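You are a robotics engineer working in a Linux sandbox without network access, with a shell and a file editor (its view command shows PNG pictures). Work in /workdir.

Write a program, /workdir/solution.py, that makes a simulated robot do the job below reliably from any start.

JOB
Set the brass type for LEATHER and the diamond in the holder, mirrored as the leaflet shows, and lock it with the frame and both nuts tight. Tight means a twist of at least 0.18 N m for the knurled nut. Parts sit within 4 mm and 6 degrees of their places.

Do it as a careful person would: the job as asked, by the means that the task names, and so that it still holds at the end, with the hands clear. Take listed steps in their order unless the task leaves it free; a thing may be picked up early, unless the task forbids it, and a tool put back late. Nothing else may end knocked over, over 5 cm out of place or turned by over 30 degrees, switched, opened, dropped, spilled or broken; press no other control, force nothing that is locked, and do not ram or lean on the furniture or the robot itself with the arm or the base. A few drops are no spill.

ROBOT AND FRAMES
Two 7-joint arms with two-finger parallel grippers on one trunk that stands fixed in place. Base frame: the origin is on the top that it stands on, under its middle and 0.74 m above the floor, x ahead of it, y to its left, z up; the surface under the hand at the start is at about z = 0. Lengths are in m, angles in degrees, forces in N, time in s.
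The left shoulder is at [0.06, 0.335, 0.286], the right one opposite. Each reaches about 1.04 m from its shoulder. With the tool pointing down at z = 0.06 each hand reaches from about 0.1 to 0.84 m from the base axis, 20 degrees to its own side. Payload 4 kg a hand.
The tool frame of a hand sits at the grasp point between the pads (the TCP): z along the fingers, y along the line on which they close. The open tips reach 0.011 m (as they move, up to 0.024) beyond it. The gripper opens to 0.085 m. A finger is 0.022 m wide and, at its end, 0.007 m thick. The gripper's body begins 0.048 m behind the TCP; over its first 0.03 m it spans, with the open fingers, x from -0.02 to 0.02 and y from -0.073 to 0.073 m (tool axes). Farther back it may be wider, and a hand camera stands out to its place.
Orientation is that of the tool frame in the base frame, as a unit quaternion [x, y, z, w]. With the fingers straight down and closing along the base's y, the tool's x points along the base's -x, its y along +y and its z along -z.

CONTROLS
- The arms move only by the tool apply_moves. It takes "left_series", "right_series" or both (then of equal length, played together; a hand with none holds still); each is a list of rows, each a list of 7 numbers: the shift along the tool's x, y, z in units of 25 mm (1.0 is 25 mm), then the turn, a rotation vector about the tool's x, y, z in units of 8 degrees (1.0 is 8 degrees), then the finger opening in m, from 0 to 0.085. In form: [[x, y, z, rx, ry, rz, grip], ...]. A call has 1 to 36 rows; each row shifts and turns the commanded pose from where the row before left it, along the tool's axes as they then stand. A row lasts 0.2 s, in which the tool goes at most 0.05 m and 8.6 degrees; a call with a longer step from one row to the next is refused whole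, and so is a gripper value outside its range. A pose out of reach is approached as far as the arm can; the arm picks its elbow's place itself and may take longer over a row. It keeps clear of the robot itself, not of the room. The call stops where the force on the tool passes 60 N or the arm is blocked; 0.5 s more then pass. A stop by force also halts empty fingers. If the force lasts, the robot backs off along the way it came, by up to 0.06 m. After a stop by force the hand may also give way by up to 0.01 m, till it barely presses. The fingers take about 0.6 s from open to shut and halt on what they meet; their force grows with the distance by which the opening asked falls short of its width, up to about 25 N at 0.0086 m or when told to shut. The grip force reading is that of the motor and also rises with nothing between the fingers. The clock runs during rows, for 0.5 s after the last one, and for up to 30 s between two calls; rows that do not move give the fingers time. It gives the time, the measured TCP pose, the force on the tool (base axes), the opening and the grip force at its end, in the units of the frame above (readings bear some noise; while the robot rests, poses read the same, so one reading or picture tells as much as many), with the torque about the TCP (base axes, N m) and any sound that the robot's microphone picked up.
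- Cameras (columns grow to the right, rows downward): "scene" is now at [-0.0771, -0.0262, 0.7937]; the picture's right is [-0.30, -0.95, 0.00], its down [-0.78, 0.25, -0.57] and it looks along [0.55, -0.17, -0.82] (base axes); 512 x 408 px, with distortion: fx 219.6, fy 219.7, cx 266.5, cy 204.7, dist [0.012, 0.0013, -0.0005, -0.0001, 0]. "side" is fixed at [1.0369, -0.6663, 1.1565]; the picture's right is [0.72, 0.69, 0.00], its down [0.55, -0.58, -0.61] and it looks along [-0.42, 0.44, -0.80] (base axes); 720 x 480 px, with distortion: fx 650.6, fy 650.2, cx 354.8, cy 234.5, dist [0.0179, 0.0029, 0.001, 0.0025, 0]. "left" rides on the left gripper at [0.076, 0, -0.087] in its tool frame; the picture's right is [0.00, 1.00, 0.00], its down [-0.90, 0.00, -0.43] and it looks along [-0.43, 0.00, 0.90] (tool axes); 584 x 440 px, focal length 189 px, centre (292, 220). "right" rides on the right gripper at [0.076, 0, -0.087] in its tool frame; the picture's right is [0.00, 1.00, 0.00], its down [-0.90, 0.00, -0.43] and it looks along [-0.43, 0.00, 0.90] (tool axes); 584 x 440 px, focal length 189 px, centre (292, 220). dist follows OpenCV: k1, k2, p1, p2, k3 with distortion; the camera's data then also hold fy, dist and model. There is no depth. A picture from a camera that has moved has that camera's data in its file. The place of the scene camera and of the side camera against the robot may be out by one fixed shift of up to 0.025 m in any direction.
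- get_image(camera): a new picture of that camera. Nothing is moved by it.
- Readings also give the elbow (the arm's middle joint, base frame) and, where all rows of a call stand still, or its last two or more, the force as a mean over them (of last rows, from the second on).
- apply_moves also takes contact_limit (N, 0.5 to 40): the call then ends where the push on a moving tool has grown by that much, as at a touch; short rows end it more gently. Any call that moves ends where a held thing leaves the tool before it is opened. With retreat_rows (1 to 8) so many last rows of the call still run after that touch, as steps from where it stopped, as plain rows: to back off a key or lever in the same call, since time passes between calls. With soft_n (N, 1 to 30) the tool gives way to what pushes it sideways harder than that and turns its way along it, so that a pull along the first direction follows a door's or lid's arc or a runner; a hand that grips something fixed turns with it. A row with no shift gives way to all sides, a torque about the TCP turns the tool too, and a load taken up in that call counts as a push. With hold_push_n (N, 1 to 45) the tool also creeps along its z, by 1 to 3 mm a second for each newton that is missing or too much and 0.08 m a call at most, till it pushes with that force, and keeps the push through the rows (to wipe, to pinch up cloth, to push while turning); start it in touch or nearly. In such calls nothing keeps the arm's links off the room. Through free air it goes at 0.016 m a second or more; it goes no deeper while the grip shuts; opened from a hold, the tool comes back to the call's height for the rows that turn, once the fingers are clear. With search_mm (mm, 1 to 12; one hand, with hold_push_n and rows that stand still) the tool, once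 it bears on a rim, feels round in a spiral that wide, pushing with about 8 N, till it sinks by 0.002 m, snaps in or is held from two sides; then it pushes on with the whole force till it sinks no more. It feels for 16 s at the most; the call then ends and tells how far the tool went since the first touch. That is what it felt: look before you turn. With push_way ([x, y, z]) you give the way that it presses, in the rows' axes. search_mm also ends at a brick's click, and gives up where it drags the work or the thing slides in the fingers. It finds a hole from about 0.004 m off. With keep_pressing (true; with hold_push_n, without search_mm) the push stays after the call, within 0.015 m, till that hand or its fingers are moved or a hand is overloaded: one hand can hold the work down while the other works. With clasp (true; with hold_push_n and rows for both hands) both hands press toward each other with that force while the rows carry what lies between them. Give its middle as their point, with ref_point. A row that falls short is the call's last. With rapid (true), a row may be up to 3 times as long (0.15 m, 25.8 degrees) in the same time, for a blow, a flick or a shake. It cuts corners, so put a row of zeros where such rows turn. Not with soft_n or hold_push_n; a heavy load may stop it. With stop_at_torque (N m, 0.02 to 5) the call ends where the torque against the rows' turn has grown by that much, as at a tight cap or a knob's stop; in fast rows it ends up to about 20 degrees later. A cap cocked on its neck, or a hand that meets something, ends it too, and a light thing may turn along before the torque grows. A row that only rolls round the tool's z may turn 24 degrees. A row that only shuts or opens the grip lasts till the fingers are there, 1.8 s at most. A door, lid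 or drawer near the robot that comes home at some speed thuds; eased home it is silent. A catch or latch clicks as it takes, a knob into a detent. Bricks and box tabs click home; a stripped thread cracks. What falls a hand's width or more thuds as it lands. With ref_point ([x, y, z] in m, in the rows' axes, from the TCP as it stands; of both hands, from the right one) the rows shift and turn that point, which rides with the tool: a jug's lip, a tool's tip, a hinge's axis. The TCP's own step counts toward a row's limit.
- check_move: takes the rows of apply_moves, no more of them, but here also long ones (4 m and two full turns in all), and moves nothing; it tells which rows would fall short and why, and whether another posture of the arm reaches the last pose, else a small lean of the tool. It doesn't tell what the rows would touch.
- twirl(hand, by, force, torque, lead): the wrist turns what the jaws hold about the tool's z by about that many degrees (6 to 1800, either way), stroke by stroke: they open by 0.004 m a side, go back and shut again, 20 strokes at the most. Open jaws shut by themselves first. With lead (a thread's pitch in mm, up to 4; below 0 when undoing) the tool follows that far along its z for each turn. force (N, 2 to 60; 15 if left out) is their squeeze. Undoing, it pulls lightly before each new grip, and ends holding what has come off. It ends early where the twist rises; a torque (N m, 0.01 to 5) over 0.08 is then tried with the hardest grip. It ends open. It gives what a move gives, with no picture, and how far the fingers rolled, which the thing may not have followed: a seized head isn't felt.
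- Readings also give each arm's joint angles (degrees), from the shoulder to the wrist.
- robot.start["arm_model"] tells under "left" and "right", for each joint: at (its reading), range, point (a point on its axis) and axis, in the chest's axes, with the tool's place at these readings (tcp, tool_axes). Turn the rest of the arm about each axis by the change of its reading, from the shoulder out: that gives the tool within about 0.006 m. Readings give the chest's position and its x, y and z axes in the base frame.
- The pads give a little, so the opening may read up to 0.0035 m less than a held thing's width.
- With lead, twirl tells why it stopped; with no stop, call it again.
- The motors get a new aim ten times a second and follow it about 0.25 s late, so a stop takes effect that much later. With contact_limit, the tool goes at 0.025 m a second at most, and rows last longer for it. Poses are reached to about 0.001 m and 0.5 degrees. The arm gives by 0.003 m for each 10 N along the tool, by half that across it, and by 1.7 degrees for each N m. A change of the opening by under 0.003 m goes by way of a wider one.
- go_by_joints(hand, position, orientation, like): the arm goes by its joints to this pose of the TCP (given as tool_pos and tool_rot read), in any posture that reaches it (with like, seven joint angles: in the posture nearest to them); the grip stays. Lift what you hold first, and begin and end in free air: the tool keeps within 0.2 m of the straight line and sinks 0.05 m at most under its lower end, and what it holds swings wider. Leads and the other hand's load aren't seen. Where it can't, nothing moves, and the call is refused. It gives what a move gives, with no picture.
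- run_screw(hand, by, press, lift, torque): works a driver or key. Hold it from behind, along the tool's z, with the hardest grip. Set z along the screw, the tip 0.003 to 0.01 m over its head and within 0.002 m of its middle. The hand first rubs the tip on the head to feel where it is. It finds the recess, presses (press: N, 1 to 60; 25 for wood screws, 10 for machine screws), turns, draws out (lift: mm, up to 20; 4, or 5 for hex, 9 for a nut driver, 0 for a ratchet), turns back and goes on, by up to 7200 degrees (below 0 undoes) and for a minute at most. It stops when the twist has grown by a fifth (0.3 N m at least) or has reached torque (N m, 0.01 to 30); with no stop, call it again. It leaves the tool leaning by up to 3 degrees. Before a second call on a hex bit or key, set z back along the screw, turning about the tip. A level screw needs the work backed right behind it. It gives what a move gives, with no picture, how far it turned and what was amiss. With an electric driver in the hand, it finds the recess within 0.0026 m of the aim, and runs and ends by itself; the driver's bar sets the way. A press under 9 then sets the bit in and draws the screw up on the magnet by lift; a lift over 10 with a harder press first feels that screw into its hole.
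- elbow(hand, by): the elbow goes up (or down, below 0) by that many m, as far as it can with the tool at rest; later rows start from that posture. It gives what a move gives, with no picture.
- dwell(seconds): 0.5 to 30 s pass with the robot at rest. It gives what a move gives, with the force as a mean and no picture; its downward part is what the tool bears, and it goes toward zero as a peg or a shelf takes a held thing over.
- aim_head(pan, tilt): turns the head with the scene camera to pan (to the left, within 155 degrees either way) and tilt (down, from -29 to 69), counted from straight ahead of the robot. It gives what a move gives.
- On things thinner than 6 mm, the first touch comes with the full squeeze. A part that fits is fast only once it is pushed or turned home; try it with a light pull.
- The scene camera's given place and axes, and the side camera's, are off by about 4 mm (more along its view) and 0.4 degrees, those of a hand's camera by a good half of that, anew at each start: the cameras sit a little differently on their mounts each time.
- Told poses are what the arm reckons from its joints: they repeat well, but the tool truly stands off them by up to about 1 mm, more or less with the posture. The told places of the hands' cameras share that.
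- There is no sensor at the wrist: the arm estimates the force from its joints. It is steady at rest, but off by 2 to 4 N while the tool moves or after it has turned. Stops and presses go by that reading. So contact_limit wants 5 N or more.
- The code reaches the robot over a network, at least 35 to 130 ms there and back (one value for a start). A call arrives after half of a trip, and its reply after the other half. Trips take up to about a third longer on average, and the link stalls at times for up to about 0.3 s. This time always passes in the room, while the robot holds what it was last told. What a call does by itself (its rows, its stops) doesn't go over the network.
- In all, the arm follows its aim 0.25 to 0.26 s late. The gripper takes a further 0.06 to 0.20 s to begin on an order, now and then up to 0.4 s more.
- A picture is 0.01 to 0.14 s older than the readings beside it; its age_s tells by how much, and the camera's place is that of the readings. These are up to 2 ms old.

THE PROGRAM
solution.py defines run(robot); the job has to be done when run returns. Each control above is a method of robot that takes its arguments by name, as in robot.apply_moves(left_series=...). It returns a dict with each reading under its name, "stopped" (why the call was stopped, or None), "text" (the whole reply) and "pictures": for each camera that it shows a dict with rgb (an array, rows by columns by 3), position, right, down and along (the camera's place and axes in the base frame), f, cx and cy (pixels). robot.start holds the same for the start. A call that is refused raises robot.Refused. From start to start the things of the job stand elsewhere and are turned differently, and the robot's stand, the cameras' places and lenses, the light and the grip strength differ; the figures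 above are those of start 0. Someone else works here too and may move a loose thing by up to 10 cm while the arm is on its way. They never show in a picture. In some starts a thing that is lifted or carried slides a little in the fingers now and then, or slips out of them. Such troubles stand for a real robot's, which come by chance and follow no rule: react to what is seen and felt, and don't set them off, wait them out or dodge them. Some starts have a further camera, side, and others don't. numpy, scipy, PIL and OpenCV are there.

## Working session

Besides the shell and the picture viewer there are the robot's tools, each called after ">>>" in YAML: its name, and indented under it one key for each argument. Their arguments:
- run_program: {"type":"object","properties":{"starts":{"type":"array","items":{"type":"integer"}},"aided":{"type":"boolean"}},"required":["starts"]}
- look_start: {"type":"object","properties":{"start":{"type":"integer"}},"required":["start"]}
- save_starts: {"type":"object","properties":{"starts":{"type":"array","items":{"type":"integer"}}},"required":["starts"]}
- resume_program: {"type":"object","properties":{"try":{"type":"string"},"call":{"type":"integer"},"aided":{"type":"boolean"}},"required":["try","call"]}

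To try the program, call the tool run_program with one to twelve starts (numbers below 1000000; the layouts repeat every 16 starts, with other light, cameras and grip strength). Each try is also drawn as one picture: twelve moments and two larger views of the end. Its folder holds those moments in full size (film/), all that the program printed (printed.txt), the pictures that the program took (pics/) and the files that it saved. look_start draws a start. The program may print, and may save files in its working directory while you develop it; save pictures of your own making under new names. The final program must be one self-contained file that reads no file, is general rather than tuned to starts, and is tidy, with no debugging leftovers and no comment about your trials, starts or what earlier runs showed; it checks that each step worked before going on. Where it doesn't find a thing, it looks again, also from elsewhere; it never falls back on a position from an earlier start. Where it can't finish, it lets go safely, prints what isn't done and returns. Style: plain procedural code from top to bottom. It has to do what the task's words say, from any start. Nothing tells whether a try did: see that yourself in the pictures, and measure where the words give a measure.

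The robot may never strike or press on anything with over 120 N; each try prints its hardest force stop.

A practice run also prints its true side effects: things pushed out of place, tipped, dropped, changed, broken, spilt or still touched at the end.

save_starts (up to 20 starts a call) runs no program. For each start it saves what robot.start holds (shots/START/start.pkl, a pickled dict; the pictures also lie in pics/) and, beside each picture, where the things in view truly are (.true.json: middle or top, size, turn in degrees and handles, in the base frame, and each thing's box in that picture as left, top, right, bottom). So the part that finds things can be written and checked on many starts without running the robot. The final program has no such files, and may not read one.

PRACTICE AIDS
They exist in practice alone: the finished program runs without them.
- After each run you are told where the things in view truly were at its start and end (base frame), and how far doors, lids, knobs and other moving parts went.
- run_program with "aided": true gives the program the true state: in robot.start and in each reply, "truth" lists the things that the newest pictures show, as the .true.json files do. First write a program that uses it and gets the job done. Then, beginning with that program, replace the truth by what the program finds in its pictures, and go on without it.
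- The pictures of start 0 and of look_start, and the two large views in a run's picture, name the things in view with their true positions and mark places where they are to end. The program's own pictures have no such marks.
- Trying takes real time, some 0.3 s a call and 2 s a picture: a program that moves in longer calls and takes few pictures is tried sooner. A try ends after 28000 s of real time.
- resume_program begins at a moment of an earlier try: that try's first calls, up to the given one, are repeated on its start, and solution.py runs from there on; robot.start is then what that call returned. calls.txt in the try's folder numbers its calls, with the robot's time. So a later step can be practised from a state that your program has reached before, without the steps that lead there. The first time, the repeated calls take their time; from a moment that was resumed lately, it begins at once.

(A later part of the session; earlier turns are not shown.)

View /workdir/runs/033_start133/film.png

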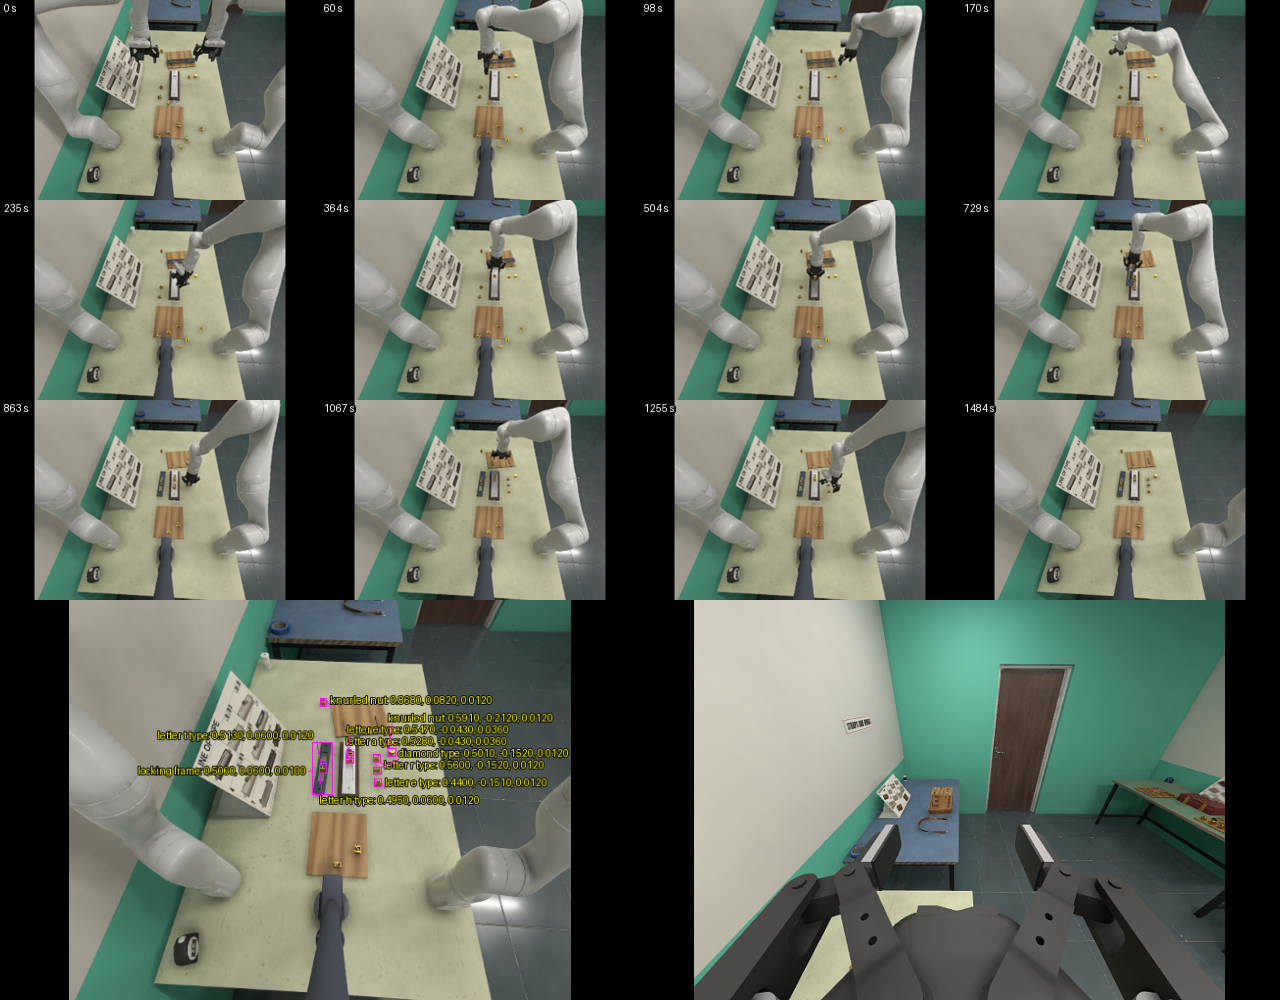

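```bash
cd /workdir; sed -n 468,512p runs/033_start133/calls.txt; cat src/70_grasps.py; cat src/45_moves.py; cat dev/hook.py
```

```text
468 710.6 s apply_moves
469 710.7 s get_image
470 712.5 s apply_moves
471 716.0 s go_by_joints
472 716.1 s get_image
473 717.1 s apply_moves
474 718.8 s apply_moves
475 720.7 s apply_moves
476 723.4 s apply_moves
477 724.2 s apply_moves
478 728.6 s go_by_joints
479 729.4 s go_by_joints
480 730.4 s go_by_joints
481 731.1 s apply_moves
482 731.9 s apply_moves
483 733.4 s apply_moves
484 734.2 s apply_moves
485 734.9 s apply_moves
486 738.0 s apply_moves
487 739.5 s apply_moves
488 740.2 s apply_moves
489 756.9 s apply_moves
490 757.6 s apply_moves
491 774.4 s apply_moves
492 775.1 s apply_moves
493 791.9 s apply_moves
494 794.5 s apply_moves
495 795.2 s apply_moves
496 797.7 s go_by_joints
497 798.4 s go_by_joints
498 799.7 s go_by_joints
499 800.4 s apply_moves
500 800.5 s get_image
501 802.5 s apply_moves
502 804.5 s apply_moves
503 805.6 s apply_moves
504 808.1 s go_by_joints
505 809.3 s apply_moves
506 809.3 s get_image
507 811.3 s apply_moves
508 811.4 s get_image
509 813.3 s apply_moves
510 813.4 s get_image
511 819.1 s go_by_joints
512 819.1 s get_image


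# ---------------------------------------------------------------- choosing how to take a part and where to put it

HOVER, PAD_HALF, FINGER_PLAY, BAR_PLAY = 0.055, 0.011, 0.018, 0.012
FRAME_BAR, BAR_MIDDLE = corners((-0.011, 0.011), (-0.0056, 0.0056), (-0.0025, 0.0025)), 0.0163
GRIP_MIDDLES = {"nut": 0.0055 * Z, "frame": 0 * Z}


def is_upright(part):
    return part.kind == "frame" or part.pose[1][2, 2] > 0.95


def part_line(part):
    """Points along the length of a part, in its own frame; those of a small part all lie at its middle."""
    return np.outer(np.linspace(-1, 1, 9), X) * 0.105 * (part.kind == "frame")


def make_grasp(part, axes, ends=(), turned=None, spare=0.002, along=0.0, bar=0):
    """The grasp of a part by a tool with given axes: the pads go deep, but spare some height above its underside.

    Ends are further limits for the pads, as (direction, distance) in the part's frame; turned is how the part
    will stand when put down; along shifts the grasp along the part's x; bar is the side of the frame's window
    on which alone it is held.
    """
    inner, outline = part.pose[1].T @ axes, FRAME_BAR if bar else OUTLINES[part.kind]
    width, ends = np.ptp(outline @ inner[:, 1]), list(ends)
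    opening = width + (BAR_PLAY if bar else FINGER_PLAY)
    if part.kind in TYPE_WIDTHS and abs(inner[1, 1]) > 0.85:
        width = BODY_DEPTH
        ends.append((-Z, 0.0035 - width / 2 * abs(inner[2, 1])))
    for stance in [part.pose[1]] + ([] if turned is None else [turned]):
        down = -Z if part.kind == "frame" else -stance[2]
        ends.append((down, (outline @ down).max() - spare))
    tips = GRIP_MIDDLES.get(part.kind, 0.003 * Z) + 0.009 * inner[:, 2] + along * X
    for direction, distance in ends:
        tips = tips - direction * max(tips @ direction + PAD_HALF * abs(inner[:, 0] @ direction) - distance, 0)
    tool = tips + bar * BAR_MIDDLE * Y - tip_reach(width) * inner[:, 2], inner
    return SimpleNamespace(hold=inverse(tool), width=width, opening=opening, turned=turned)


def closing_yaws(part):
    """The tool's yaws at which the pads lie against a part's faces; for a lying part, those across its z come first."""
    axes = part.pose[1]
    if abs(axes[2, 2]) < 0.7:
        return np.degrees(np.arctan2(axes[1, 2], axes[0, 2])) + np.array([0, 180, 90, 270])
    return yaw_of(axes) + np.arange(0, 360, 20 if part.kind == "nut" else 90)


def frame_grasps(part, shifts=(0,), bars=(0,), sides=(0, 4, -4, 8, -8)):
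    """Grasps across the frame or one of its bars, each with its cost, at some distances from its middle."""
    grasps = []
    for yaw, lean, side, spare, along, bar in itertools.product((0, 180), (0, -15, 15, 25, 35, 42, 50), sides,
                                                                (-0.002, 0.0012), shifts, bars):
        axes = part.pose[1] @ turn(Z, yaw) @ turn(X, side) @ tool_down(0, lean)
        cost = abs(lean) / 40 + min((side / 5) ** 2, 3) + 40 * abs(along) + 500 * spare + 3 * abs(bar)
        grasps.append((cost, make_grasp(part, axes, spare=spare, along=along, bar=bar)))
    return grasps


def setting_grasps(part):
    """Grasps, each with its cost, with which an upright part can go straight to its seat."""
    if not is_upright(part):
        return []
    if part.kind == "frame":
        return frame_grasps(part)
    if part.kind == "nut":
        return [(0, make_grasp(part, tool_down(yaw), [(-Z, 0)])) for yaw in closing_yaws(part)]
    ends = [(-Z, 0.001), (X, TYPE_WIDTHS[part.kind] / 2 - 0.001)]
    return [(0, make_grasp(part, tool_down(yaw), ends)) for yaw in closing_yaws(part)[::2]]


def turning_grasps(part):
    """Grasps with which a part that would not right itself is turned up, about the line between the pads."""
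    if is_upright(part) or part.pose[1][2, 2] > 0.85:
        return []
    grasps = []
    yaws = closing_yaws(part)[:2] if abs(part.pose[1][2, 2]) < 0.7 else closing_yaws(part)
    for yaw, share, low in itertools.product(yaws, (1.0, 0.9), (-40, -33, -26)):
        face = turn(Z, -yaw) @ part.pose[1][:, 2]
        tilt = np.degrees(np.arctan2(face[0], face[2]))
        for step in share * np.array([-90, 90] if abs(tilt) > 150 else [np.clip(tilt, -92, 92)]):
            lean, later = (low, low + step) if step > 0 else (low - step, low)
            turned = tool_down(yaw, later) @ tool_down(yaw, lean).T @ part.pose[1]
            grasps.append((20 * (1 - share), make_grasp(part, tool_down(yaw, lean), turned=turned)))
    return grasps


def moving_grasps(part):
    """Grasps with which a part is only moved to a handier place; the shallow ones keep above a board's edge."""
    if part.kind == "frame":
        return (frame_grasps(part, shifts=(0, -0.015, 0.015, -0.03, 0.03))
                + frame_grasps(part, bars=(1, -1), sides=(0, 8, -8, 15, -15, 22, -22)))
    return setting_grasps(part) + [
            (abs(lean) / 30 + abs(side) / 5 + 400 * spare,
             make_grasp(part, turn(Z, yaw) @ turn(X, side) @ tool_down(0, lean), spare=spare))
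            for yaw in closing_yaws(part) for lean in (0, 15, -15, -25, -35, 30, 40, 50, 60) for side in (0, 10, -10)
            for spare in ([0.002] if is_upright(part) else [0.002, 0.0095])]


def tool_for(pose, hold):
    return compose(pose, inverse(hold))


def above(tool, distance=HOVER):
    """A tool's pose drawn back from a grasp, halfway between upward and backward."""
    return shifted(tool, distance * unit(Z - tool[1][:, 2]))


def reach_for(job, hand, tool, opening, obstacles):
    """The (cost, joint angles) from which the open hand goes straight to a grasp, or None."""
    balls, way = hand_balls(opening), np.array([above(tool, share * HOVER)[0] for share in (0, 0.2, 0.5, 1)])
    gap = hand_gaps((way, tool[1]), balls, obstacles[1:]).min()
    if gap < 0.001 or place(tool, balls[:, :3])[:, 2].min() < 0 or hand_gaps(tool, balls[-5:], obstacles) < 0.004:
        return None
    found = best_posture(hand, joints_of(job, hand), [above(tool), tool], obstacles)
    return found and (found[0] + 1.5 * ramp(gap, 0.008, 0.001), found[1])


def takeable(job, part, grasps, pose):
    """Those of the grasps that some hand can make with a part at a pose: (cost, hand, grasp, joint angles above it)."""
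    found = []
    for hand in job.hands:
        obstacles = obstacles_for(job, hand, part)
        for cost, grasp in grasps:
            reach = reach_for(job, hand, tool_for(pose, grasp.hold), grasp.opening, obstacles)
            if reach:
                found.append((cost + reach[0] + 3 * (hand != job.hands[0]), hand, grasp, reach[1]))
    return sorted(found, key=lambda choice: choice[0])


def approaches(job, hand, now, grasp, goals, obstacles):
    """Those of some (cost, pose) to which a held part can be brought: (cost, pose, joint angles above it)."""
    found, balls = [], hand_balls(grasp.width)
    for cost, pose in goals:
        tool = tool_for(pose, grasp.hold)
        posture = best_posture(hand, now, [shifted(tool, HOVER * Z), tool], obstacles)
        if posture:
            way = np.linspace(now, posture[1], 12)
            gap = min(hand_gaps(arm_pose(hand, way)[2], balls, obstacles).min(), arm_gaps(hand, way, obstacles).min())
            risk = 10 * exposure(job, hand, way).max() + 3 * ramp(gap, 0.01, -0.05)
            found.append((cost + posture[0] + abs(posture[1][6]) / 100 + risk, pose, posture[1]))
    return sorted(found, key=lambda each: each[0])


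def seat_goals(job, hand, kind, seat):
    """The poses in which a part may go into its seat; a type's pads have to keep off its neighbour."""
    yaws = {"nut": range(0, 360, 30), "frame": (0, 180)}.get(kind, (0,))
    return [(0, compose(job.holder_for[hand], changed(seat, [5], yaw))) for yaw in yaws]


def room_to_rest(job, part, grasp, pose, obstacles):
    """Whether a part at a pose, and the hand that lets go of it, are clear of all things, known or not."""
    things = obstacles[1:] + [rod(spot * [1, 1, 0], spot, 0.016) for spot in job.spots + job.dismissed]
    body, hand = np.c_[part_line(part), np.full(9, 0.05)], hand_balls(grasp.opening)
    return hand_gaps(pose, body, things) > 0 and hand_gaps(tool_for(pose, grasp.hold), hand, things) > 0.01


def resting_goals(job, part, grasp, obstacles):
    """Poses on the bare table near the holder in which a held part can be put down for a new grasp."""
    stance = np.eye(3) if is_upright(part) else part.pose[1] if grasp.turned is None else grasp.turned
    goals = []
    for x, y in itertools.product((0, -0.06, 0.06, -0.12, 0.12, -0.2), (-0.11, -0.16, -0.21, 0.1)):
        if len(goals) < 60:
            middle = place(job.holder, (x, y, -(OUTLINES[part.kind] @ stance[2]).min()))
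            poses = [(middle, turn(Z, yaw) @ stance) for yaw in range(0, 360, 30)]
            goals += [(2 * np.hypot(x, y), pose) for pose in poses if room_to_rest(job, part, grasp, pose, obstacles)]
    return goals


def ways_for(job, part, pose, grasps, seat):
    """Ways to take a part from a pose and bring it to its seat, or without one to the table; the best first."""
    ways = []
    for cost, hand, grasp, joints in takeable(job, part, grasps, pose)[:12]:
        obstacles = obstacles_for(job, hand, part)
        goals = seat_goals(job, hand, part.kind, seat) if seat else resting_goals(job, part, grasp, obstacles)
        ways += [SimpleNamespace(part=part, hand=hand, grasp=grasp, to_seat=bool(seat), start=joints, cost=cost + more,
                                 goal=goal, end=end)
                 for more, goal, end in approaches(job, hand, joints, grasp, goals, obstacles)[:1]]
    return sorted(ways, key=lambda way: way.cost)


def handy(job, part, pose):
    """Whether a part that is put down at a pose can go on from there: to a seat for its kind, or to be turned up."""
    there = SimpleNamespace(kind=part.kind, pose=pose)
    if not is_upright(there):
        return len(takeable(job, part, turning_grasps(there), pose)) > 1
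    seats = [seat for kind, seat in SEATS if kind == part.kind]
    return not seats or bool(ways_for(job, part, pose, setting_grasps(there), seats[-1]))


def plan(job, part, seat, skip):
    """How to take a part and where to bring it: to its seat if it has one, else upright, else to a handier place.

    So many of the best ways as skip says are passed over, as long as there are others.
    """
    ways = ways_for(job, part, part.pose, setting_grasps(part), seat) if seat else []
    for grasps_for in (turning_grasps, moving_grasps):
        if len(ways) <= skip:
            ways += ways_for(job, part, part.pose, grasps_for(part), None)
    return ways[skip % len(ways)] if ways else None


# ---------------------------------------------------------------- moving

NO_LOAD = np.zeros((0, 4))


def joints_of(job, hand):
    return np.array(job.reading[hand + "_joint angles"], float)


def tool_pose(job, hand):
    return (np.array(job.reading[hand + "_tool_pos"], float),
            Rotation.from_quat(job.reading[hand + "_tool_rot"]).as_matrix())


def take_reading(job, hand, reply, aim):
    """Keep a reply and the pose that later rows start from; True if the call ran to its end."""
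    job.reading = reply
    job.aim[hand] = tool_pose(job, hand) if reply["stopped"] or aim is None else aim
    return not reply["stopped"]


def glide(job, hand, pose, step=0.02, **options):
    """Move the tool along a straight line; True if nothing stopped it."""
    start = job.aim[hand]
    spin = Rotation.from_matrix(start[1].T @ pose[1]).as_rotvec(degrees=True)
    count = min(int(max(np.linalg.norm(pose[0] - start[0]) / step, np.linalg.norm(spin) / 6)) + 1, 36)
    axes = start[1] @ Rotation.from_rotvec(np.outer(np.arange(count) / count, spin), degrees=True).as_matrix()
    rows = [[*shift, *(spin / count / 8), job.grip[hand]] for shift in (pose[0] - start[0]) @ axes / count / 0.025]
    reply = job.robot.apply_moves(**{hand + "_series": np.array(rows).tolist()}, **options)
    return take_reading(job, hand, reply, pose)


def set_grip(job, hand, opening):
    """Open or shut the fingers and give the opening that they come to."""
    job.grip[hand] = float(np.clip(opening, 0, WIDE_OPEN))
    glide(job, hand, job.aim[hand])
    return job.reading[hand + "_width"]


def swing(job, hand, joints, halvings=4):
    """Turn the joints evenly to a posture, in halves where the tool would stray or the robot refuses; True if there."""
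    start, pose = joints_of(job, hand), arm_pose(hand, joints)[2]
    way = arm_pose(hand, np.linspace(start, joints, 15))[2][0]
    line = np.linspace(way[0], way[-1], 15)
    if not halvings or np.linalg.norm(way - line, axis=1).max() < 0.12 and way[:, 2].min() > line[:, 2].min() - 0.025:
        try:
            reply = job.robot.go_by_joints(hand=hand, position=pose[0].tolist(), like=joints.tolist(),
                                           orientation=Rotation.from_matrix(pose[1]).as_quat().tolist())
            return take_reading(job, hand, reply, pose)
        except job.robot.Refused:
            if not halvings:
                return glide(job, hand, pose, 0.01)
    return swing(job, hand, (start + joints) / 2, halvings - 1) and swing(job, hand, joints, halvings - 1)


def travel(job, hand, goal):
    """Take the arm through free air to a posture; True if it got there."""
    route = find_route(job, hand, goal)
    return bool(route) and all(np.abs(via - joints_of(job, hand)).max() < 0.5 or swing(job, hand, via) for via in route)


def parking_posture(hand, room):
    """The arm raised over its own foot, out of the other arm's way."""
    choices = np.array([[first, 10, 0, 45, 0, 40, 0] for first in range(-30, 31, 10)], float)
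    return choices[(np.minimum(arm_gaps(hand, choices, room), 0.045) - 1e-4 * np.abs(choices[:, 0])).argmax()]


def park(job, hand):
    return np.abs(joints_of(job, hand) - job.parking[hand]).max() < 10 or travel(job, hand, job.parking[hand])


def go(job, hand, joints):
    """Park the other arm and take this one to a posture; True if both got there."""
    return park(job, OTHER[hand]) and travel(job, hand, joints)


def go_to_best(job, hand, choices):
    """Take the hand to the start of the cheapest of some (cost, poses) in free air; gives the poses, or None."""
    obstacles, balls, found = obstacles_for(job, hand), hand_balls(WIDE_OPEN), []
    for cost, poses in choices:
        if all(hand_gaps(pose, balls, obstacles + [HEADROOM]) > TRAVEL_GAP for pose in poses):
            posture = best_posture(hand, joints_of(job, hand), poses, obstacles)
            found += [(cost + posture[0], posture[1], poses)] if posture else []
    found.sort(key=lambda each: each[0])
    return next((poses for _, joints, poses in found[:3] if go(job, hand, joints)), None)


import pickle as _pickle, time as _time, builtins as _b, traceback as _tb
np.set_printoptions(precision=3,suppress=True,linewidth=200)
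_LOG=open('log.txt','w');_S=SimpleNamespace(job=None,n=0,truth={},depth=0)
def _f(x):
    if isinstance(x,(float,np.floating)): return '0' if abs(x)<1e-6 else f'{x:.3g}' if abs(x)<100 else f'{x:.0f}'
    if isinstance(x,np.ndarray): return '['+' '.join(_f(float(v)) for v in x.ravel())+']'
    if isinstance(x,(list,tuple)): return '('+' '.join(_f(v) for v in x)+')'
    return str(x)
def log(*a):
    _LOG.write(f"{_S.job.reading['time_s'] if _S.job else 0:.0f} "+' '.join(_f(x) for x in a)+'\n');_LOG.flush()
def print(*a):
    log('PRINT',*a)
    if 'done' in str(a[0]).lower(): _b.print(*a)
def rel(a,b):
    d=compose(inverse(a),b);return np.r_[d[0]*1000,Rotation.from_matrix(d[1]).as_rotvec(degrees=True)].round(1)
def kind_of(n):
    return n.split()[1].upper() if n.startswith('letter') else {'diamond type':'D','knurled nut':'nut','locking frame':'frame'}.get(n,n)
def mm(p): return (np.asarray(p)*1000).round(1)
def near_truth(p):
    c=[t for t in _S.truth if kind_of(t['name']) in OUTLINES and 'centre' in t]
    if not c: return ''
    t=min(c,key=lambda t:np.linalg.norm(t['centre']-p));return (kind_of(t['name']),'off',mm(t['centre']-p),t['yaw'],t.get('tilt'))
class _Robot:
    def __init__(s,r): s.r=r;s.start=r.start;s.Refused=r.Refused
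    def __getattr__(s,name):
        def call(**k):
            try: r=getattr(s.r,name)(**k)
            except s.Refused as e: log('refused',name,str(e)[:150]);raise
            _S.n+=1
            if name=='get_image': _S.truth=r.get('truth',[]);_S.pic=r['pictures']
            elif r.get('stopped') and 'contact_limit' not in k and name!='twirl' and 'search_mm' not in k: log('STOPPED',r['time_s'],name,r['stopped'][:70],[mm(r[h+'_tool_pos']) for h in HANDS])
            if 'search_mm' in k: log('SEARCH',[l for l in r['text'].split('\n') if not l.startswith(('left','right','chest','head','time'))][:2])
            if name=='twirl': log('twirl',k['by'],k.get('torque'),r.get('fingers rolled'),str(r['stopped'])[:40])
            if 'sound' in r or 'heard' in r.get('text',''): log('SOUND',[l for l in r['text'].split('\n') if 'sound' in l or 'heard' in l])
            return r
        return call
def _wrap(name,after):
    f=globals()[name]
    def g(*a,**k):
        t=_time.process_time();r=f(*a,**k);after(r,_time.process_time()-t,*a,**k);return r
    globals()[name]=g
_sj=start_job
def start_job(robot):
    _S.job=_sj(_Robot(robot));return _S.job
def _saw(v,dt,job,hand,opening=None):
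    v['n']=_S.n;p=dict(_S.pic[hand]);p['rgb']=cv2.imencode('.png',p['rgb'],[cv2.IMWRITE_PNG_COMPRESSION,1])[1]
    _pickle.dump(dict(pic=p,hand=hand,err=job.camera_error[hand],width=opening or job.reading[hand+'_width'],table=v['table'],truth=_S.truth),open(f'w{_S.n:04d}.pkl','wb'))
_wrap('look',_saw)
_wrap('fit_camera',lambda r,dt,views,h:log('fit_camera',len(views),rel(h,r[0]),r[1],r[2],'cpu',dt))
_wrap('survey',lambda r,dt,job:log('survey',[v['n'] for v in job.overview],[mm(s[:2]).round() for s in job.spots]))
_wrap('recognise',lambda r,dt,views,p,*a:log('recognise',[v['n'] for v in views],mm(p),[(x[1],round(float(x[0]),3),x[3],round(yaw_of(x[2][1])),round(x[2][1][2,2],1)) for x in r[:3]],near_truth(r[0][2][0] if r else p),'cpu',dt))
_wrap('find_frame',lambda r,dt,job,v:log('find_frame',_S.n,[(mm(p.pose[0]),yaw_of(p.pose[1]),p.doubt,near_truth(p.pose[0])) for p in job.parts if p.kind=='frame'],'cpu',dt))
_wrap('travel',lambda r,dt,job,hand,goal:r or log('TRAVEL FAILED',hand,joints_of(job,hand),goal))
_wrap('look_down',lambda r,dt,job,p,*a,**k:r or log('NO VIEW',mm(p)))
def _before(name,before):
    f=globals()[name]
    def g(*a,**k):
        before(*a,**k);return f(*a,**k)
    globals()[name]=g
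def _lean(R): return round(float(np.degrees(np.arcsin(R[2,0]))))
_wrap('plan',lambda w,dt,job,part,seat,skip:log('== plan',part.kind,mm(part.pose[0]),'skip',skip,w and (w.hand,'seat' if w.to_seat else 'turn' if w.grasp.turned is not None else 'move','lean',_lean(tool_for(part.pose,w.grasp.hold)[1]),'to',mm(w.goal[0])),'cpu',dt))
_wrap('badness',lambda r,dt,*a:setattr(_S,'bad',r))
_wrap('fit_edges',lambda r,dt,*a:setattr(_S,'bad',r[1]))
_wrap('sighted',lambda r,dt,job,view,kind,pose,in_seat=False:log('sighted',view['n'],kind,'seat' if in_seat else '',rel(pose,r) if r else 'NONE',_S.bad,near_truth((r or pose)[0])))
_wrap('take',lambda r,dt,job,way:r or log('TAKE FAILED'))
_wrap('press_toward',lambda r,dt,job,hand,tool,step,beyond=0:(beyond or r>.002) and log('press',mm(tool_pose(job,hand)[0]-tool[0]),beyond,'stop' if job.reading['stopped'] else '',job.reading[hand+'_wrist_force'],'w',job.reading[hand+'_width']*1000,job.reading[hand+'_finger_force']))
_wrap('insert',lambda r,dt,job,hand,part,tool:log('insert','ok' if r else 'FAILED',mm(tool_pose(job,hand)[0]-tool[0])))
_wrap('free_below',lambda r,dt,job,*a:r or log('NOT FREE',_S.n,[mm(s) for s in job.spots]))
_before('check_line',lambda job:log('check_line',len(seated(job))))
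_before('search',lambda job,afresh:log('search',afresh))
_wrap('bring',lambda r,dt,job,way:r or log('BRING FAILED'))
_before('look_again',lambda job,part,p,far=True:log('LOOK AGAIN' if far else 'look at',part.kind,mm(p)))
def _tight(r,dt,job,hand):
    look(job,hand);log('tighten' if r else 'NOT TIGHT',near_truth(tool_pose(job,hand)[0]-0.024*Z))
_wrap('tighten',_tight)
_wrap('fit_frame',lambda r,dt,V,*a:log('fit_frame',[v['n'] for v in V],a,mm(r[0][0]),yaw_of(r[0][1]),'tilt',np.degrees(np.arccos(min(r[0][1][2,2],1))),r[1],near_truth(r[0][0]),'cpu',dt))
_wrap('prepare',lambda r,dt,job:r and log('holder',mm(job.holder[0]),yaw_of(job.holder[1]),job.hands))
_run=run
def run(robot):
    try: _run(robot)
    except Exception: log(_tb.format_exc());raise
    log('end cpu',_time.process_time(),'calls',_S.n)
```

```bash
cd /workdir; cat src/65_looking.py; cat src/60_room.py; cat dev/chaos.py; cat dev/verify.py
```

```text
# ---------------------------------------------------------------- looking for things

# The heights at which a loose frame may lie, and those at which the holder and what is in it may bear a part.
FRAME_HEIGHTS = (0.0235, 0.0115, 0.0025, 0.0345, 0.0515)
HOLDER_FLOORS = (0.0, 0.010, 0.024, 0.031, 0.037, 0.043, 0.048)
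WORK_AREA, HOLDER_AREA, BLOCK_AREA = np.array([(0.7, 0.4), (0.145, 0.05), (0.12, 0.018)])
# Ways to look at a place: the tool's lean and the slant of the line of sight.
LOOKING_LEANS = ((0, 0), (20, 10), (35, 22), (45, 30), (55, 38))


def look(job, hand):
    """A view from a hand's camera, with the fingers left out."""
    view = make_view(job.robot.get_image(camera=hand)["pictures"][hand], job.camera_error[hand])
    view["tool"] = compose(view["told"], inverse(CAMERA_MOUNT))
    fingers = [place(view["tool"], hull) for hull in hand_hulls(job.reading[hand + "_width"])]
    view["free"] = ~hull_mask(view, fingers, 2 if job.camera_error[hand].any() else 7)
    view["table"] = table_colour(view, job.table.get(hand, table_colour(view)))
    job.table.setdefault(hand, view["table"])
    return view


def camera_at(point, axes):
    """The pose of a tool with given axes whose camera is at a point."""
    return point - axes @ CAMERA_MOUNT[0], axes


def calibrate(job, hand):
    """Learn from the holder how a hand's camera sits on its mount, and where that arm finds the holder."""
    views = []
    for height in (0.272, 0.31):
        for yaw, along in ((90, 0.06), (90, -0.06), (0, 0.05), (-90, 0)):
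            tools = [(abs(skew) / 20, job.holder[1] @ tool_down(yaw + skew)) for skew in (0, -20, 20, -40, 40)]
            middle = place(job.holder, (along, 0, height))
            if go_to_best(job, hand, [(cost, [camera_at(middle + 0.015 * axes[:, 0], axes)]) for cost, axes in tools]):
                views.append(look(job, hand))
        if len(views) >= 3:
            holder, error, share = fit_camera(views, job.holder)
            if share > 0.6:
                job.holder_for[hand], job.camera_error[hand] = holder, error
                return True
    return False


def look_down(job, point, height, spread=0.0, across=None):
    """Views of a point from above, by whichever hand gets there: one, or three from places so far around.

    Across is the yaw of a long thing that had best run along the picture's width.
    """
    choices = []
    for yaw, (lean, slant) in itertools.product(range(0, 360, 30), LOOKING_LEANS):
        sight = turn(Z, yaw) @ turn(Y, -slant) @ Z
        middle = camera_at(point + (height + 0.02 * bool(lean)) * sight / sight[2], tool_down(yaw, lean))
        around = turn(Z, yaw + (180 if lean else 0) + np.array([-110, 0, 110])) @ (spread * X)
        lengthwise = 0 if across is None else np.cos(np.radians(yaw - across)) ** 2
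        for size in (1.0, 0.6) if spread else (0.0,):
            poses = [shifted(middle, size * shift) for shift in around]
            choices.append((lean / 20 + 4 * lengthwise - 6 * size, poses if spread else poses[:1]))
    for hand in job.hands:
        poses = go_to_best(job, hand, choices)
        if poses:
            if job.grip[hand] < WIDE_OPEN:
                set_grip(job, hand, WIDE_OPEN)
            return [look(job, hand)] + [look(job, hand) for pose in poses[1:] if glide(job, hand, pose)]
    return []


def on_holder(job, point, area=HOLDER_AREA):
    return (np.abs(local(job.holder, point)[:2]) < area).all()


def over_table(job, view):
    """The pixels of a view that look at the table."""
    pixels = np.dstack(np.meshgrid(*map(np.arange, view["free"].shape[::-1])))
    return (np.abs(local(job.holder, on_plane(view, pixels, 0))[..., :2]) < WORK_AREA).all(-1)


def note_spots(job, view):
    """Add to the job's spots the places where a view shows brass that no known thing explains."""
    known = [place(part.pose, OUTLINES[part.kind]) for part in job.parts if not part.held and part.kind != "frame"]
    known.append(place(job.leaflet, corners((-0.22, 0.22), (-0.01, 0.01), (0.01, 0.31)) @ turn(X, -27).T))
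    brass = (materials(view)["brass"] > 0.5) & view["free"] & ~hull_mask(view, known, 4)
    joined = cv2.morphologyEx(brass.astype(np.uint8), cv2.MORPH_CLOSE, np.ones((9, 9), np.uint8))
    _, _, stats, centres = cv2.connectedComponentsWithStats(joined)
    for area, centre in zip(stats[1:, cv2.CC_STAT_AREA], centres[1:]):
        point = on_plane(view, centre, 0.016)
        if on_holder(job, on_plane(view, centre, 0.036)):
            point = on_plane(view, centre, 0.036)
        size = area * (local(view["pose"], point)[2] / view["f"]) ** 2
        steep = unit(view["pose"][0] - point)[2] > 0.6
        fresh = all(np.linalg.norm(point - other) > 0.03 for other in job.spots + job.dismissed)
        on_table = (np.abs(local(job.holder, point)[:2]) < WORK_AREA).all()
        on_leaflet = abs(local(job.leaflet, point)[0]) < 0.22 and local(job.leaflet, point)[1] > 0
        if 5e-5 < size < 3e-3 and steep and fresh and on_table and not on_leaflet:
            job.spots.append(point)


def find_boards(job):
    """The wooden boards that show in the overview, as obstacles."""
    cells, boards = level_grid(job.holder[0], 0.7, 0.003), []
    wood = top_view(job.overview, "wood", BOARD_TOP, cells)[0] > 0.5
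    wood &= (np.abs(local(job.holder, cells)[..., :2]) > [0.16, 0.06]).any(-1)
    wood = cv2.morphologyEx(wood.astype(np.uint8), cv2.MORPH_OPEN, np.ones((5, 5), np.uint8))
    count, labels = cv2.connectedComponents(cv2.dilate(wood, np.ones((25, 25), np.uint8)))
    for label in range(1, count):
        (x, y), size, yaw = cv2.minAreaRect(cells[(labels == label) & (wood > 0), :2].astype(np.float32))
        if 0.1 < min(size) and max(size) < 0.3:
            half = np.array(size) / 2 + 0.003
            boards.append(block(flat_pose(x, y, 0, yaw), (*-half, 0), (*half, BOARD_TOP - 0.001)))
    return boards


def survey(job):
    """Look over the whole table from above, each time from other places, and note what may be a part."""
    draw = np.random.default_rng(job.surveys)
    scatter = 0.05 * min(job.surveys, 1)
    job.surveys, job.overview, job.dismissed = job.surveys + 1, [], []
    for x, y in ((-0.42, 0.12), (-0.42, -0.14), (-0.14, -0.14), (0.14, -0.14), (0.4, -0.14), (0.4, 0.12), (0.14, 0.1),
                 (-0.14, 0.1)):
        point = place(job.holder, (x, y, 0)) + draw.uniform(-scatter, scatter, 3) * [1, 1, 0]
        job.overview += look_down(job, point, 0.3)
    job.boards = find_boards(job) or job.boards
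    for view in job.overview:
        note_spots(job, view)


def new_part(job, kind, pose, doubt):
    if kind in TYPE_WIDTHS and pose[1][2, 2] > 0.9:
        pose = aligned(kind, pose, job.holder[1])
    job.parts.append(SimpleNamespace(kind=kind, pose=pose, doubt=doubt, held=False, tight=False))


def forget(job, parts):
    job.parts = [part for part in job.parts if not any(part is other for other in parts)]


def hide_neighbours(job, view, point):
    """Leave the known brass parts out of a view, but for any that is right at a point."""
    known = [place(part.pose, OUTLINES[part.kind]) for part in job.parts
             if part.kind != "frame" and np.linalg.norm(part.pose[0] - point) > 0.005]
    return dict(view, free=view["free"] & (~hull_mask(view, known, 1) | hull_mask(view, [point + disc(0.008, 0)], 0)))


def identify(job, point):
    """Look closely at a spot and add the brass part that is there, if any, to the job's parts."""
    floors = HOLDER_FLOORS if on_holder(job, point) else (0.0, BOARD_TOP)
    point = np.append(point[:2], np.mean(floors) + 0.011)
    views = [hide_neighbours(job, view, point) for view in look_down(job, point, 0.155, spread=0.08)]
    if on_holder(job, centred(views, point, False)[0], BLOCK_AREA):
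        floors = HOLDER_FLOORS[2:]
    readings = recognise(views, point, floors)
    doubt, kind, pose, _ = readings[0] if readings else (1, None, None, None)
    if doubt > HOPELESS or any(np.linalg.norm(part.pose[0] - pose[0]) < 0.008 for part in job.parts):
        job.dismissed.append(point)
        return
    new_part(job, kind, pose, doubt)
    for view in views:
        note_spots(job, view)


def identify_all(job):
    """Identify all noted spots, the nearest first."""
    while job.spots:
        here = tool_pose(job, job.hands[0])[0]
        job.spots.sort(key=lambda point: -np.linalg.norm(point - here))
        spot = job.spots.pop()
        if all(np.linalg.norm(part.pose[0] - spot) > 0.014 for part in job.parts if part.kind != "frame"):
            identify(job, spot)


def match_frame(views, centre, half, step, yaws):
    """The level pose near a centre at which the views look most like the frame, and its score."""
    score, x, y, yaw, height = max(
        (*match_pattern(views, [(material, height, patches) for material, patches in FRAME_PATTERN],
                        centre, half, step, yaws), height) for height in (0.008, 0.026, 0.045))
    return flat_pose(x, y, height - 0.0025, yaw), score


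def fit_frame(views, guess):
    """The frame's pose, level on something known or else aslant, and the share of its outline that agrees.

    Being dark, the frame seems a little smaller, and so a little lower, than it is.
    """
    guess = match_frame(views, guess[0], 0.04, 0.002, yaw_of(guess[1]) + np.arange(-8, 9))[0]
    pose, share = max((fit_outline(views, changed(guess, [0], along), ANY_WAY) for along in (0, -15, 15)),
                      key=lambda fit: fit[1])
    pitch, roll = np.abs(np.degrees(np.arcsin(pose[1][2, :2])))
    heights = [height for height in FRAME_HEIGHTS if -0.002 < height - pose[0][2] < 0.004]
    if heights and pitch < 1.5 and roll < 10:
        return flat_pose(*pose[0][:2], heights[0], yaw_of(pose[1])), share
    return shifted(fit_edges(views, pose, FRAME_EDGES, ANY_WAY, (2, 1.5, 1.5))[0], 0.001 * Z), share


def find_frame(job, views):
    """Add the locking frame to the job's parts if it shows on the table in the views and bears a closer look."""
    views = [dict(view, free=view["free"] & over_table(job, view)) for view in views]
    guess, score = match_frame(views, job.holder[0], 0.55, 0.006, range(0, 180, 5))
    close = look_down(job, guess[0], 0.21, spread=0.06, across=yaw_of(guess[1])) if score > 0.66 else []
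    pose, share = fit_frame(close, guess) if close else (guess, 0)
    if share > 0.75:
        new_part(job, "frame", pose, 1 - share)
        if pose[0][2] == FRAME_HEIGHTS[0]:
            job.room += [block(pose, (x - 0.008, -0.04, -0.02), (x + 0.008, 0.04, -0.0025)) for x in (-0.065, 0.065)]


# ---------------------------------------------------------------- the room

def room_obstacles(holder, leaflet):
    """The table with its far corners, the wall behind the leaflet, the leaflet on its stand and the holder."""
    shoulder = max(local(holder, point)[1] for point in SHOULDERS.values())
    wall = max(local(holder, place(leaflet, (0, 0.19, 0)))[1], shoulder + 0.085)
    return [block(holder, (-3, -3, -1), (3, 3, 0)), block(holder, (-3, wall, 0), (3, 3, 3)),
            block(holder, (-1, wall - 0.17, 0), (-0.5, wall, 0.13)),
            block(holder, (0.5, wall - 0.17, 0), (1, wall, 0.13)),
            block((leaflet[0], leaflet[1] @ turn(X, -27)), (-0.215, -0.004, -0.01), (0.215, 0.03, 0.302)),
            block(leaflet, (-0.215, 0.13, 0), (0.215, 0.2, 0.265)),
            block(holder, (-0.158, -0.013, 0), (0.158, 0.013, 0.008)),
            block(holder, (-0.135, -0.04, 0), (0.135, 0.04, 0.01)),
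            block(holder, (-0.125, -0.024, 0), (0.125, 0.024, 0.031))] + [
        rod(place(holder, (x, 0, 0.03)), place(holder, (x, 0, 0.047)), 0.003) for x in STUDS]


def find_holder_and_leaflet(views):
    """The poses of the holder, its y toward the leaflet, and of the leaflet's lower edge; None if they do not show."""
    score, x, y, yaw = match_pattern(views, HOLDER_PATTERN, (0.45, 0), 0.5, 0.006, range(0, 180, 6))
    if score < 0.6:
        return None
    _, x, y, yaw = match_pattern(views, HOLDER_PATTERN, (x, y), 0.02, 0.002, yaw + np.arange(-6, 7))
    yaws = [yaw + side + skew for side in (0, 180) for skew in range(-20, 21, 4)]
    score, *leaflet = match_pattern(views, LEAFLET_PATTERN, (x, y), 0.45, 0.006, yaws)
    if score < 0.6:
        return None
    leaflet = flat_pose(*leaflet[:2], 0, leaflet[2])
    return flat_pose(x, y, 0, yaw + 180 * (local(flat_pose(x, y, 0, yaw), leaflet[0])[1] < 0)), leaflet


_CH=SimpleNamespace(rng=None,n={'type':0,'frame':0,'nut':0})
_P={'type':(0.35,4),'frame':(0.3,1),'nut':(0.4,2)}
_travel=travel
def travel(job,hand,goal):
    held=[p for p in job.parts if p.held]
    if _CH.rng is None: _CH.rng=np.random.default_rng(int(abs(job.holder[0][0])*1e9)%100000)
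    if held and len(job.load[hand]):
        k=held[0].kind if held[0].kind in ('frame','nut') else 'type';r=_CH.rng
        if r.random()<_P[k][0] and _CH.n[k]<_P[k][1]:
            _CH.n[k]+=1;ph=r.choice(['start','mid','end'],p=[.05,.6,.35] if k=='frame' else [.1,.15,.75])
            route=find_route(job,hand,goal) or []
            if ph=='end':
                _travel(job,hand,goal)
                if r.random()<.6: glide(job,hand,shifted(job.aim[hand],np.r_[r.normal(0,.008,2),0]))
            if ph=='mid' and route:
                q=joints_of(job,hand);swing(job,hand,q+(route[0]-q)*r.uniform(.3,.97))
            set_grip(job,hand,job.reading[hand+'_width']+.02);job.robot.dwell(seconds=1.0);set_grip(job,hand,0)
            log('CHAOS drop',held[0].kind,ph,mm(tool_pose(job,hand)[0]))
            return False
    return _travel(job,hand,goal)


_work=work
def work(job):
    _work(job)
    for part in [p for p in seated(job) if p.kind=='nut']:
        ch=takeable(job,part,setting_grasps(part),part.pose)
        ch=[c for c in ch if abs(c[3][6])<60] or ch
        if not ch: log('VERIFY no way');continue
        _,hand,grasp,q=ch[0]
        set_grip(job,hand,grasp.opening);go(job,hand,q);look(job,hand);a=near_truth(part.pose[0])
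        tool=tool_for(part.pose,grasp.hold);press_toward(job,hand,tool,0.005)
        r=job.robot.twirl(hand=hand,by=60,torque=0.18);take_reading(job,hand,r,None)
        let_go(job,hand,part,grasp.opening);look(job,hand)
        log('VERIFY',a,near_truth(part.pose[0]),r.get('fingers rolled'),str(r['stopped'])[:40])
```

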